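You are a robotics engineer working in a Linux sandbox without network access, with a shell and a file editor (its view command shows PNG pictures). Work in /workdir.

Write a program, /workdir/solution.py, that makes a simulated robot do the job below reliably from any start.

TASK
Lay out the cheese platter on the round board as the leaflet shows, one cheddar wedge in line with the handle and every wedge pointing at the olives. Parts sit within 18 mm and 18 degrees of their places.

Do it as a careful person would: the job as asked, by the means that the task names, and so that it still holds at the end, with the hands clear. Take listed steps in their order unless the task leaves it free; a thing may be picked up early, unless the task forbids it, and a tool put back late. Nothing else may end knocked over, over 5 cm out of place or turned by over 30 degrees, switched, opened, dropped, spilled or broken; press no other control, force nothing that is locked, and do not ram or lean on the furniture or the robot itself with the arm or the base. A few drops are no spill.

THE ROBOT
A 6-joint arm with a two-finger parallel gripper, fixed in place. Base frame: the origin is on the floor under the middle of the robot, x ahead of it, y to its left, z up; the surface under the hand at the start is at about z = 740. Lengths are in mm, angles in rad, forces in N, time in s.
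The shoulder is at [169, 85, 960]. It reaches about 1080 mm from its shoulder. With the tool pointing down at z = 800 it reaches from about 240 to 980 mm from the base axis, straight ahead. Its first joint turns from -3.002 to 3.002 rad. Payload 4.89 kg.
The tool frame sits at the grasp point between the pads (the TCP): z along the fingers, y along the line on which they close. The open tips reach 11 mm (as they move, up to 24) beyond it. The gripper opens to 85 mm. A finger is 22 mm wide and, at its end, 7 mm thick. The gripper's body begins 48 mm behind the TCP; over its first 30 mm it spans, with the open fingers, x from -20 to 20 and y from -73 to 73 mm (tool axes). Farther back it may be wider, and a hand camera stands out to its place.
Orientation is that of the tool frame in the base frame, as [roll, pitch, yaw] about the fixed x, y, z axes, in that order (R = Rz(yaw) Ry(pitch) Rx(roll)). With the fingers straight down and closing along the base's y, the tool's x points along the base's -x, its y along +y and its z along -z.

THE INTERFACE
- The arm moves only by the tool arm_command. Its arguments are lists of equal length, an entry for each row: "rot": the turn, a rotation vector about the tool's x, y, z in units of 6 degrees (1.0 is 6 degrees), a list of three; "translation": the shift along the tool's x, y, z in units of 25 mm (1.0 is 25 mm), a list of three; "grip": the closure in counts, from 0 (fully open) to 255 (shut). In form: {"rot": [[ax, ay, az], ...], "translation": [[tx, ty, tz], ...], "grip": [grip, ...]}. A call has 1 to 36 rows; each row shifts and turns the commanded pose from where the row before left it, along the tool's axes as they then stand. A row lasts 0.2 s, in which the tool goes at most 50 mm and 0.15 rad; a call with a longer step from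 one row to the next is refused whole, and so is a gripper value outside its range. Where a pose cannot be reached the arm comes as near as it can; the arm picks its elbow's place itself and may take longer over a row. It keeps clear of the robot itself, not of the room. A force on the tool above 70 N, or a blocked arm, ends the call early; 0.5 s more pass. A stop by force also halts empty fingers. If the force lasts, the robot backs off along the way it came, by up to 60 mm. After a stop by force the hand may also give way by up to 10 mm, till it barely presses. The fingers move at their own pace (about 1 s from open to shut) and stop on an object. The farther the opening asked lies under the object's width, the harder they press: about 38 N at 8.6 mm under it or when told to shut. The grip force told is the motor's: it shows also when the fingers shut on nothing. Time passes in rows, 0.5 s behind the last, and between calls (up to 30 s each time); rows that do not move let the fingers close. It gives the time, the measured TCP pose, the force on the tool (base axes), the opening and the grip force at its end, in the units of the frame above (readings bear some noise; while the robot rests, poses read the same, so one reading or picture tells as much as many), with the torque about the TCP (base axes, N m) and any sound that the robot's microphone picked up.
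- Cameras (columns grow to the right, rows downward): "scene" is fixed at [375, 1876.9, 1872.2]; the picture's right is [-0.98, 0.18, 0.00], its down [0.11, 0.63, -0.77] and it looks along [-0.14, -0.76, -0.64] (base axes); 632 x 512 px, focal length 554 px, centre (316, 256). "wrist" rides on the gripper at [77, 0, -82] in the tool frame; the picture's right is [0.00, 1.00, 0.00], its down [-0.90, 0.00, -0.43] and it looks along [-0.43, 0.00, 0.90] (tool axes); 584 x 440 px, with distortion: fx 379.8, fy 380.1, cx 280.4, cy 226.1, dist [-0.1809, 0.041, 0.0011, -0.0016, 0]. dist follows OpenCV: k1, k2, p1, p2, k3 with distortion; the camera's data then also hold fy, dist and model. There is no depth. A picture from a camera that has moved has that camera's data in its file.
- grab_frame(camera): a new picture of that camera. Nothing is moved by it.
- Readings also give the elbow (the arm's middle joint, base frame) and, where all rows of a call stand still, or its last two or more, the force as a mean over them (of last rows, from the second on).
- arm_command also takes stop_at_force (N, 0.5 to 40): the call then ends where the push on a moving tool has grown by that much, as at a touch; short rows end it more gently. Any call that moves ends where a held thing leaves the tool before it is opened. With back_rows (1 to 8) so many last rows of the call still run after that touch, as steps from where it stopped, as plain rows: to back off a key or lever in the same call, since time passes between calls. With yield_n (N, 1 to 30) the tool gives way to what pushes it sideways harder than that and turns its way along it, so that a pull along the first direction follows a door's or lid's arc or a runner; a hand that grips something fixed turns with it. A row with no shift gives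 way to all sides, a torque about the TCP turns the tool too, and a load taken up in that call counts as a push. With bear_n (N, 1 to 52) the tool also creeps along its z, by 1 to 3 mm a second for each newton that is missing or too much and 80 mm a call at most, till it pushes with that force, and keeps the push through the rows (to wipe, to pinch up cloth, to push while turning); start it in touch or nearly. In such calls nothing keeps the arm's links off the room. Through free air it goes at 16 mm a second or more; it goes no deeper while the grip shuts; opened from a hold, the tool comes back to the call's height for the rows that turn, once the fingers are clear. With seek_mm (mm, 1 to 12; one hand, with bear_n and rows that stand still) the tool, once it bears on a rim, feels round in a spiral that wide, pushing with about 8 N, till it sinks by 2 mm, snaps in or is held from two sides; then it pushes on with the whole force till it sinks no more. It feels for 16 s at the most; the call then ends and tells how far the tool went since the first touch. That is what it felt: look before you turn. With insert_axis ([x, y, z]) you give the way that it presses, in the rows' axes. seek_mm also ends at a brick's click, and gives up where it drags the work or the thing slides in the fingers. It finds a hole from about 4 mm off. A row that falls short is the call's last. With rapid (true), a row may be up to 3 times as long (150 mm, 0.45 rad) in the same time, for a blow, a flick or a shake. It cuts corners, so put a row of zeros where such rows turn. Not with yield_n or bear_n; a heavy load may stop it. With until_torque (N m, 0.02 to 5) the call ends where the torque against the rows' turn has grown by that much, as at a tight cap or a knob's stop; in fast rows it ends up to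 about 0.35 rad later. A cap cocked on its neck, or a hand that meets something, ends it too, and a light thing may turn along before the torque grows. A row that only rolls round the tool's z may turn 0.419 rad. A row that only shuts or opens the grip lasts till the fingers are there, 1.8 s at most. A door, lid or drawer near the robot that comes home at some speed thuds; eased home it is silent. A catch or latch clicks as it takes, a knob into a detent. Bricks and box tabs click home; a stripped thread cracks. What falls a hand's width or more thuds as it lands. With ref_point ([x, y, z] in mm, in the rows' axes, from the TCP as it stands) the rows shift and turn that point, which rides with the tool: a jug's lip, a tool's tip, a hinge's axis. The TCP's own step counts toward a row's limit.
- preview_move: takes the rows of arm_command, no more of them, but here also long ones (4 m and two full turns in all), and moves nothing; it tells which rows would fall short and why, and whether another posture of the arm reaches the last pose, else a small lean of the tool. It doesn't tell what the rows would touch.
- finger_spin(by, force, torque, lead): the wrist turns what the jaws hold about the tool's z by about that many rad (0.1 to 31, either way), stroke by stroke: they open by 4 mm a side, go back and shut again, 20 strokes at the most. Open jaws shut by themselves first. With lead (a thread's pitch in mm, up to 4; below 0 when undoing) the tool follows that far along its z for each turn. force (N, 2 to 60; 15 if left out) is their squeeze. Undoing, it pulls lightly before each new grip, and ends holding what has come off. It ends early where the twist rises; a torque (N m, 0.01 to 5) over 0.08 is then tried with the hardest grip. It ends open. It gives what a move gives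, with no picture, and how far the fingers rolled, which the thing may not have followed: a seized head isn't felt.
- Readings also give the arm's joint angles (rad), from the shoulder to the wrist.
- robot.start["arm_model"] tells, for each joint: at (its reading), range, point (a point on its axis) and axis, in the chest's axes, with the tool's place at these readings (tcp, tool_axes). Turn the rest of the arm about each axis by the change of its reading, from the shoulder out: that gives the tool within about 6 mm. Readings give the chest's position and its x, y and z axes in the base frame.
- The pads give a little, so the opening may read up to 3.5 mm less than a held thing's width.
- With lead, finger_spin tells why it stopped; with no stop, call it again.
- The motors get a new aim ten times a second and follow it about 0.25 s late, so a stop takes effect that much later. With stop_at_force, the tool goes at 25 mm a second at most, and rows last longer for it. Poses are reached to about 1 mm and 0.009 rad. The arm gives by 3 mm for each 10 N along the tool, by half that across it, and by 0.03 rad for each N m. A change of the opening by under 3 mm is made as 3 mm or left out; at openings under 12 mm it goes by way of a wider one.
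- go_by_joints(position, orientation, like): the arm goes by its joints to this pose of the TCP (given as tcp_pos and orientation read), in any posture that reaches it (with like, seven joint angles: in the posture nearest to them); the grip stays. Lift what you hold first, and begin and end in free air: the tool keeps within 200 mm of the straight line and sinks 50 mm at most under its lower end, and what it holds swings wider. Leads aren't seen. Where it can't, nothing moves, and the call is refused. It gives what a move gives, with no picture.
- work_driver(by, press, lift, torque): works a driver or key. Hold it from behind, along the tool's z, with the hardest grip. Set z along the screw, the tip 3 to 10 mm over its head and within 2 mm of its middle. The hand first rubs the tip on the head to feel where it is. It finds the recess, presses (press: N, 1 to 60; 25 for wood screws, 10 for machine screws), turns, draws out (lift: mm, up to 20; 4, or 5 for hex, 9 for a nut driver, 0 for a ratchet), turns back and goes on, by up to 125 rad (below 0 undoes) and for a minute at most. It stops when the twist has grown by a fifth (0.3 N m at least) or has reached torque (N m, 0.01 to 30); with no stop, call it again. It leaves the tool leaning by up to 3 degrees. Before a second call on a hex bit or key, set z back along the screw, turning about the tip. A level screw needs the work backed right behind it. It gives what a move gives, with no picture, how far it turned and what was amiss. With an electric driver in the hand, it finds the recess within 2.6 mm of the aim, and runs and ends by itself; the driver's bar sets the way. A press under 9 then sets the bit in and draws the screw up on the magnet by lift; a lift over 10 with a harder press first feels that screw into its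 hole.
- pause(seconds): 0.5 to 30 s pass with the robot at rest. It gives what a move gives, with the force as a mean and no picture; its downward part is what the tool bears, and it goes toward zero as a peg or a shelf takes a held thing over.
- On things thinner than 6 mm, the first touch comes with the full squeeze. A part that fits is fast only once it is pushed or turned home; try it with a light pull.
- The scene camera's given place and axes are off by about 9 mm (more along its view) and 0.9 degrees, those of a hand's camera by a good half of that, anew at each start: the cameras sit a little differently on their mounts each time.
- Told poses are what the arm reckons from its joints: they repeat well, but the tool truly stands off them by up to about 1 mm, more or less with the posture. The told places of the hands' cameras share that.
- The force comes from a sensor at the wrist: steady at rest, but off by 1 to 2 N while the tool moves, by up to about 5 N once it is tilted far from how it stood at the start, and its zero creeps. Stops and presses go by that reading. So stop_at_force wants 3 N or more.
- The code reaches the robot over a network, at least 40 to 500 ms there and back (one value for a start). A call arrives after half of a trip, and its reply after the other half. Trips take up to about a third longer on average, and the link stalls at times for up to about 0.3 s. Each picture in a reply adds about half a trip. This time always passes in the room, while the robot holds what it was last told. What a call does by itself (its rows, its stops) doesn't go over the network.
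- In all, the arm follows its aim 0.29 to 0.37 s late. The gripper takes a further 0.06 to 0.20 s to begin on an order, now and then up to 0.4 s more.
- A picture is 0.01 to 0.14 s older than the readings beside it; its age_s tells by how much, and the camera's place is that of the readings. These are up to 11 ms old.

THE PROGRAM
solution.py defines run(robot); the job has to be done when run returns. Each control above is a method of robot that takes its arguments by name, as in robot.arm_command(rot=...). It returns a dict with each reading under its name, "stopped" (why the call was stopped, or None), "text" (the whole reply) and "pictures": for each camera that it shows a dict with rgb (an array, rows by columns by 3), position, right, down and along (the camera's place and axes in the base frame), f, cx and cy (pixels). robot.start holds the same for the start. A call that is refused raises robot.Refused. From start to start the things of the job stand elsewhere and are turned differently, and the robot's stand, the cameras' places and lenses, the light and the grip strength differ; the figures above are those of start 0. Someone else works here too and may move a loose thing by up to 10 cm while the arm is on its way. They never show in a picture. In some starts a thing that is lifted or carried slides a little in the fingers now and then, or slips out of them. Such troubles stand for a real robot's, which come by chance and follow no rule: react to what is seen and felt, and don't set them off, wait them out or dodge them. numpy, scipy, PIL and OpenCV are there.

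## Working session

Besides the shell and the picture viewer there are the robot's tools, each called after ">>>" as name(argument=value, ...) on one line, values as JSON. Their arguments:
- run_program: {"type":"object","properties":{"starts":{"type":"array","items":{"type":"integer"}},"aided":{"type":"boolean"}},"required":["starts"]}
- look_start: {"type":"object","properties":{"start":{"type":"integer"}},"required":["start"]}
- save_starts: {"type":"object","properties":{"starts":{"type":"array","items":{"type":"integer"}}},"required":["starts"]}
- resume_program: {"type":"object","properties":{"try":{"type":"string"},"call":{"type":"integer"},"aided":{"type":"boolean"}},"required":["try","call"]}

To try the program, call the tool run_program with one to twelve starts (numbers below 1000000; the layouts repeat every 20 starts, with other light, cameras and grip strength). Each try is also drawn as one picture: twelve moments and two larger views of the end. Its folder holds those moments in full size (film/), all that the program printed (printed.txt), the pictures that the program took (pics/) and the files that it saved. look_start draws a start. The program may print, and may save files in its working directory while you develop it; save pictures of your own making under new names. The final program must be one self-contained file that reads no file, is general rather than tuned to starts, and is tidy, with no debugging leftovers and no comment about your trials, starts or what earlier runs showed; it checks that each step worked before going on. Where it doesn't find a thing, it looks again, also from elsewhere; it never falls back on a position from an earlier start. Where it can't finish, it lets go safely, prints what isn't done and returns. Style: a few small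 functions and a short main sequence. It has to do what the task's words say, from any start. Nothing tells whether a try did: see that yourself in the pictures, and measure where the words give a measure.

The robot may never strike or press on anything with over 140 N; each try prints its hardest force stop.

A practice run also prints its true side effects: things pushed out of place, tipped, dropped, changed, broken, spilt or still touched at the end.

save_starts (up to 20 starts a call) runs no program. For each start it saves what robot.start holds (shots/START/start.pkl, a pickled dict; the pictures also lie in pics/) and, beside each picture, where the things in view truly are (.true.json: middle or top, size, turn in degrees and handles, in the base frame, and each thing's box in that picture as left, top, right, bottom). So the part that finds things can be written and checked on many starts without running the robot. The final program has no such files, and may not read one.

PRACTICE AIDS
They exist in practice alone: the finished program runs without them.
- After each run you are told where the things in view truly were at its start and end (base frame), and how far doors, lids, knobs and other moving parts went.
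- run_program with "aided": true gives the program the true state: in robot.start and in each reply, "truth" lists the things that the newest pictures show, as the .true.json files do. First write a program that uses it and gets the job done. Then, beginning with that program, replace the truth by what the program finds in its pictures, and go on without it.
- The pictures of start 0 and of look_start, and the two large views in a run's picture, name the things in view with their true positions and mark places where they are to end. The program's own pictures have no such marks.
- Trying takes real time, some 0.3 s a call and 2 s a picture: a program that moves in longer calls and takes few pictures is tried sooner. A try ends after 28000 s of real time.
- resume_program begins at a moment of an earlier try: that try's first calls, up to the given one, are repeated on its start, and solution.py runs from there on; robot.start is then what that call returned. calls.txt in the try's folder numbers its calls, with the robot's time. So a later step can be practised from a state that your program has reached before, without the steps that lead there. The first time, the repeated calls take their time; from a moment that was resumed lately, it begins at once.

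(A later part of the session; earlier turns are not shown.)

View /workdir/w/a.png

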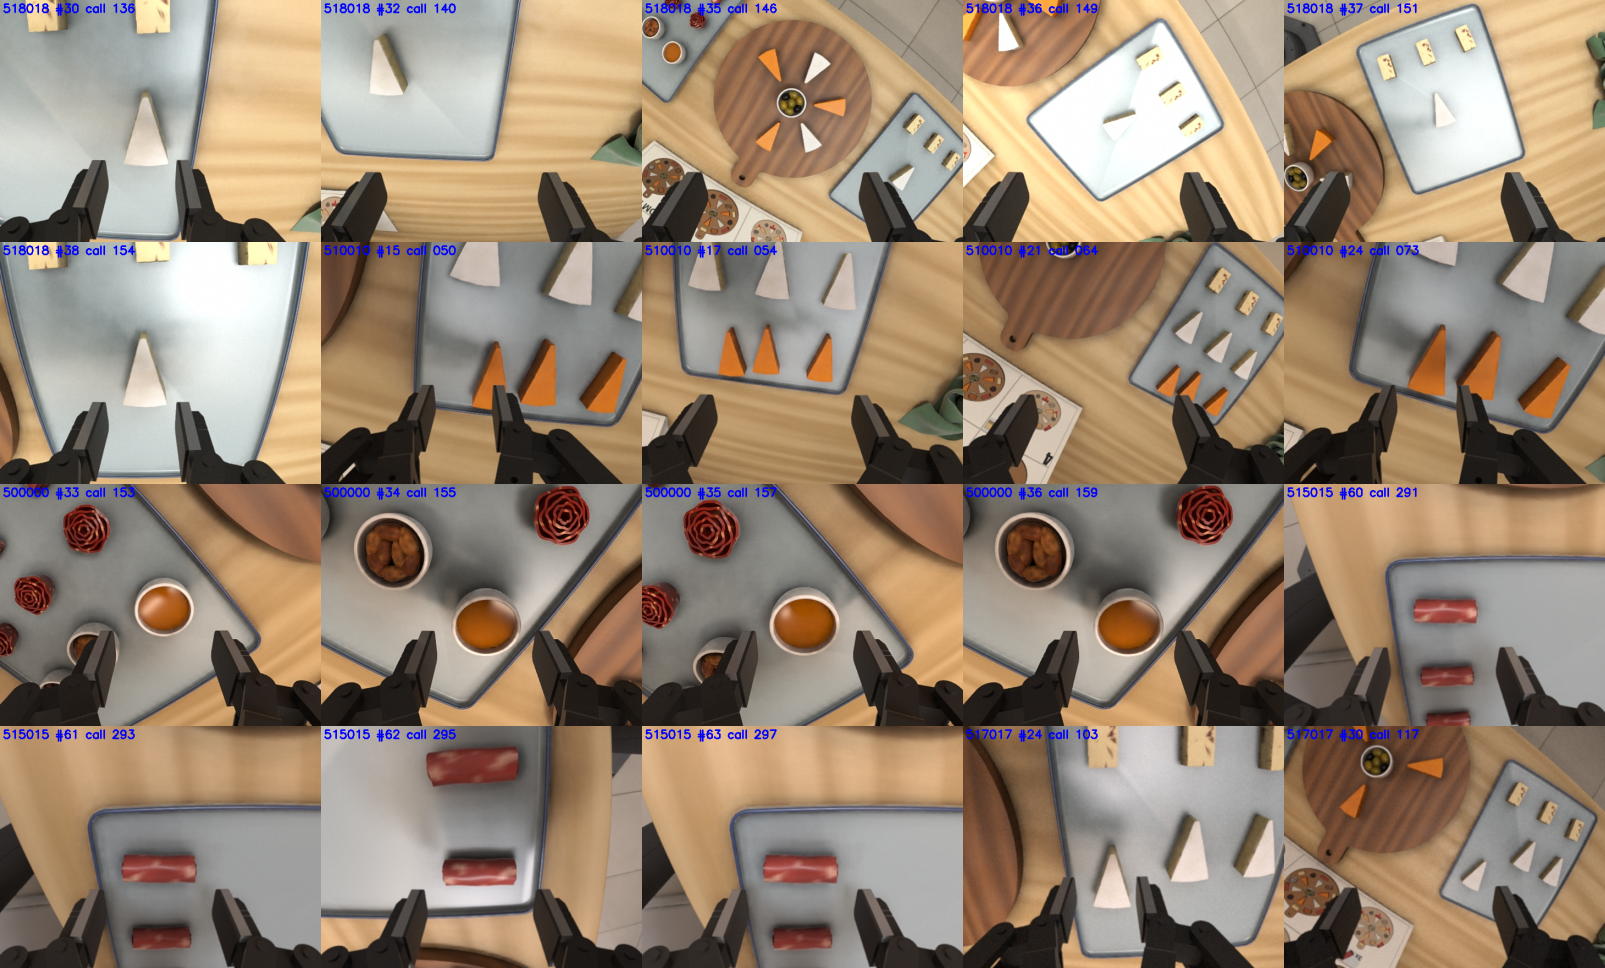

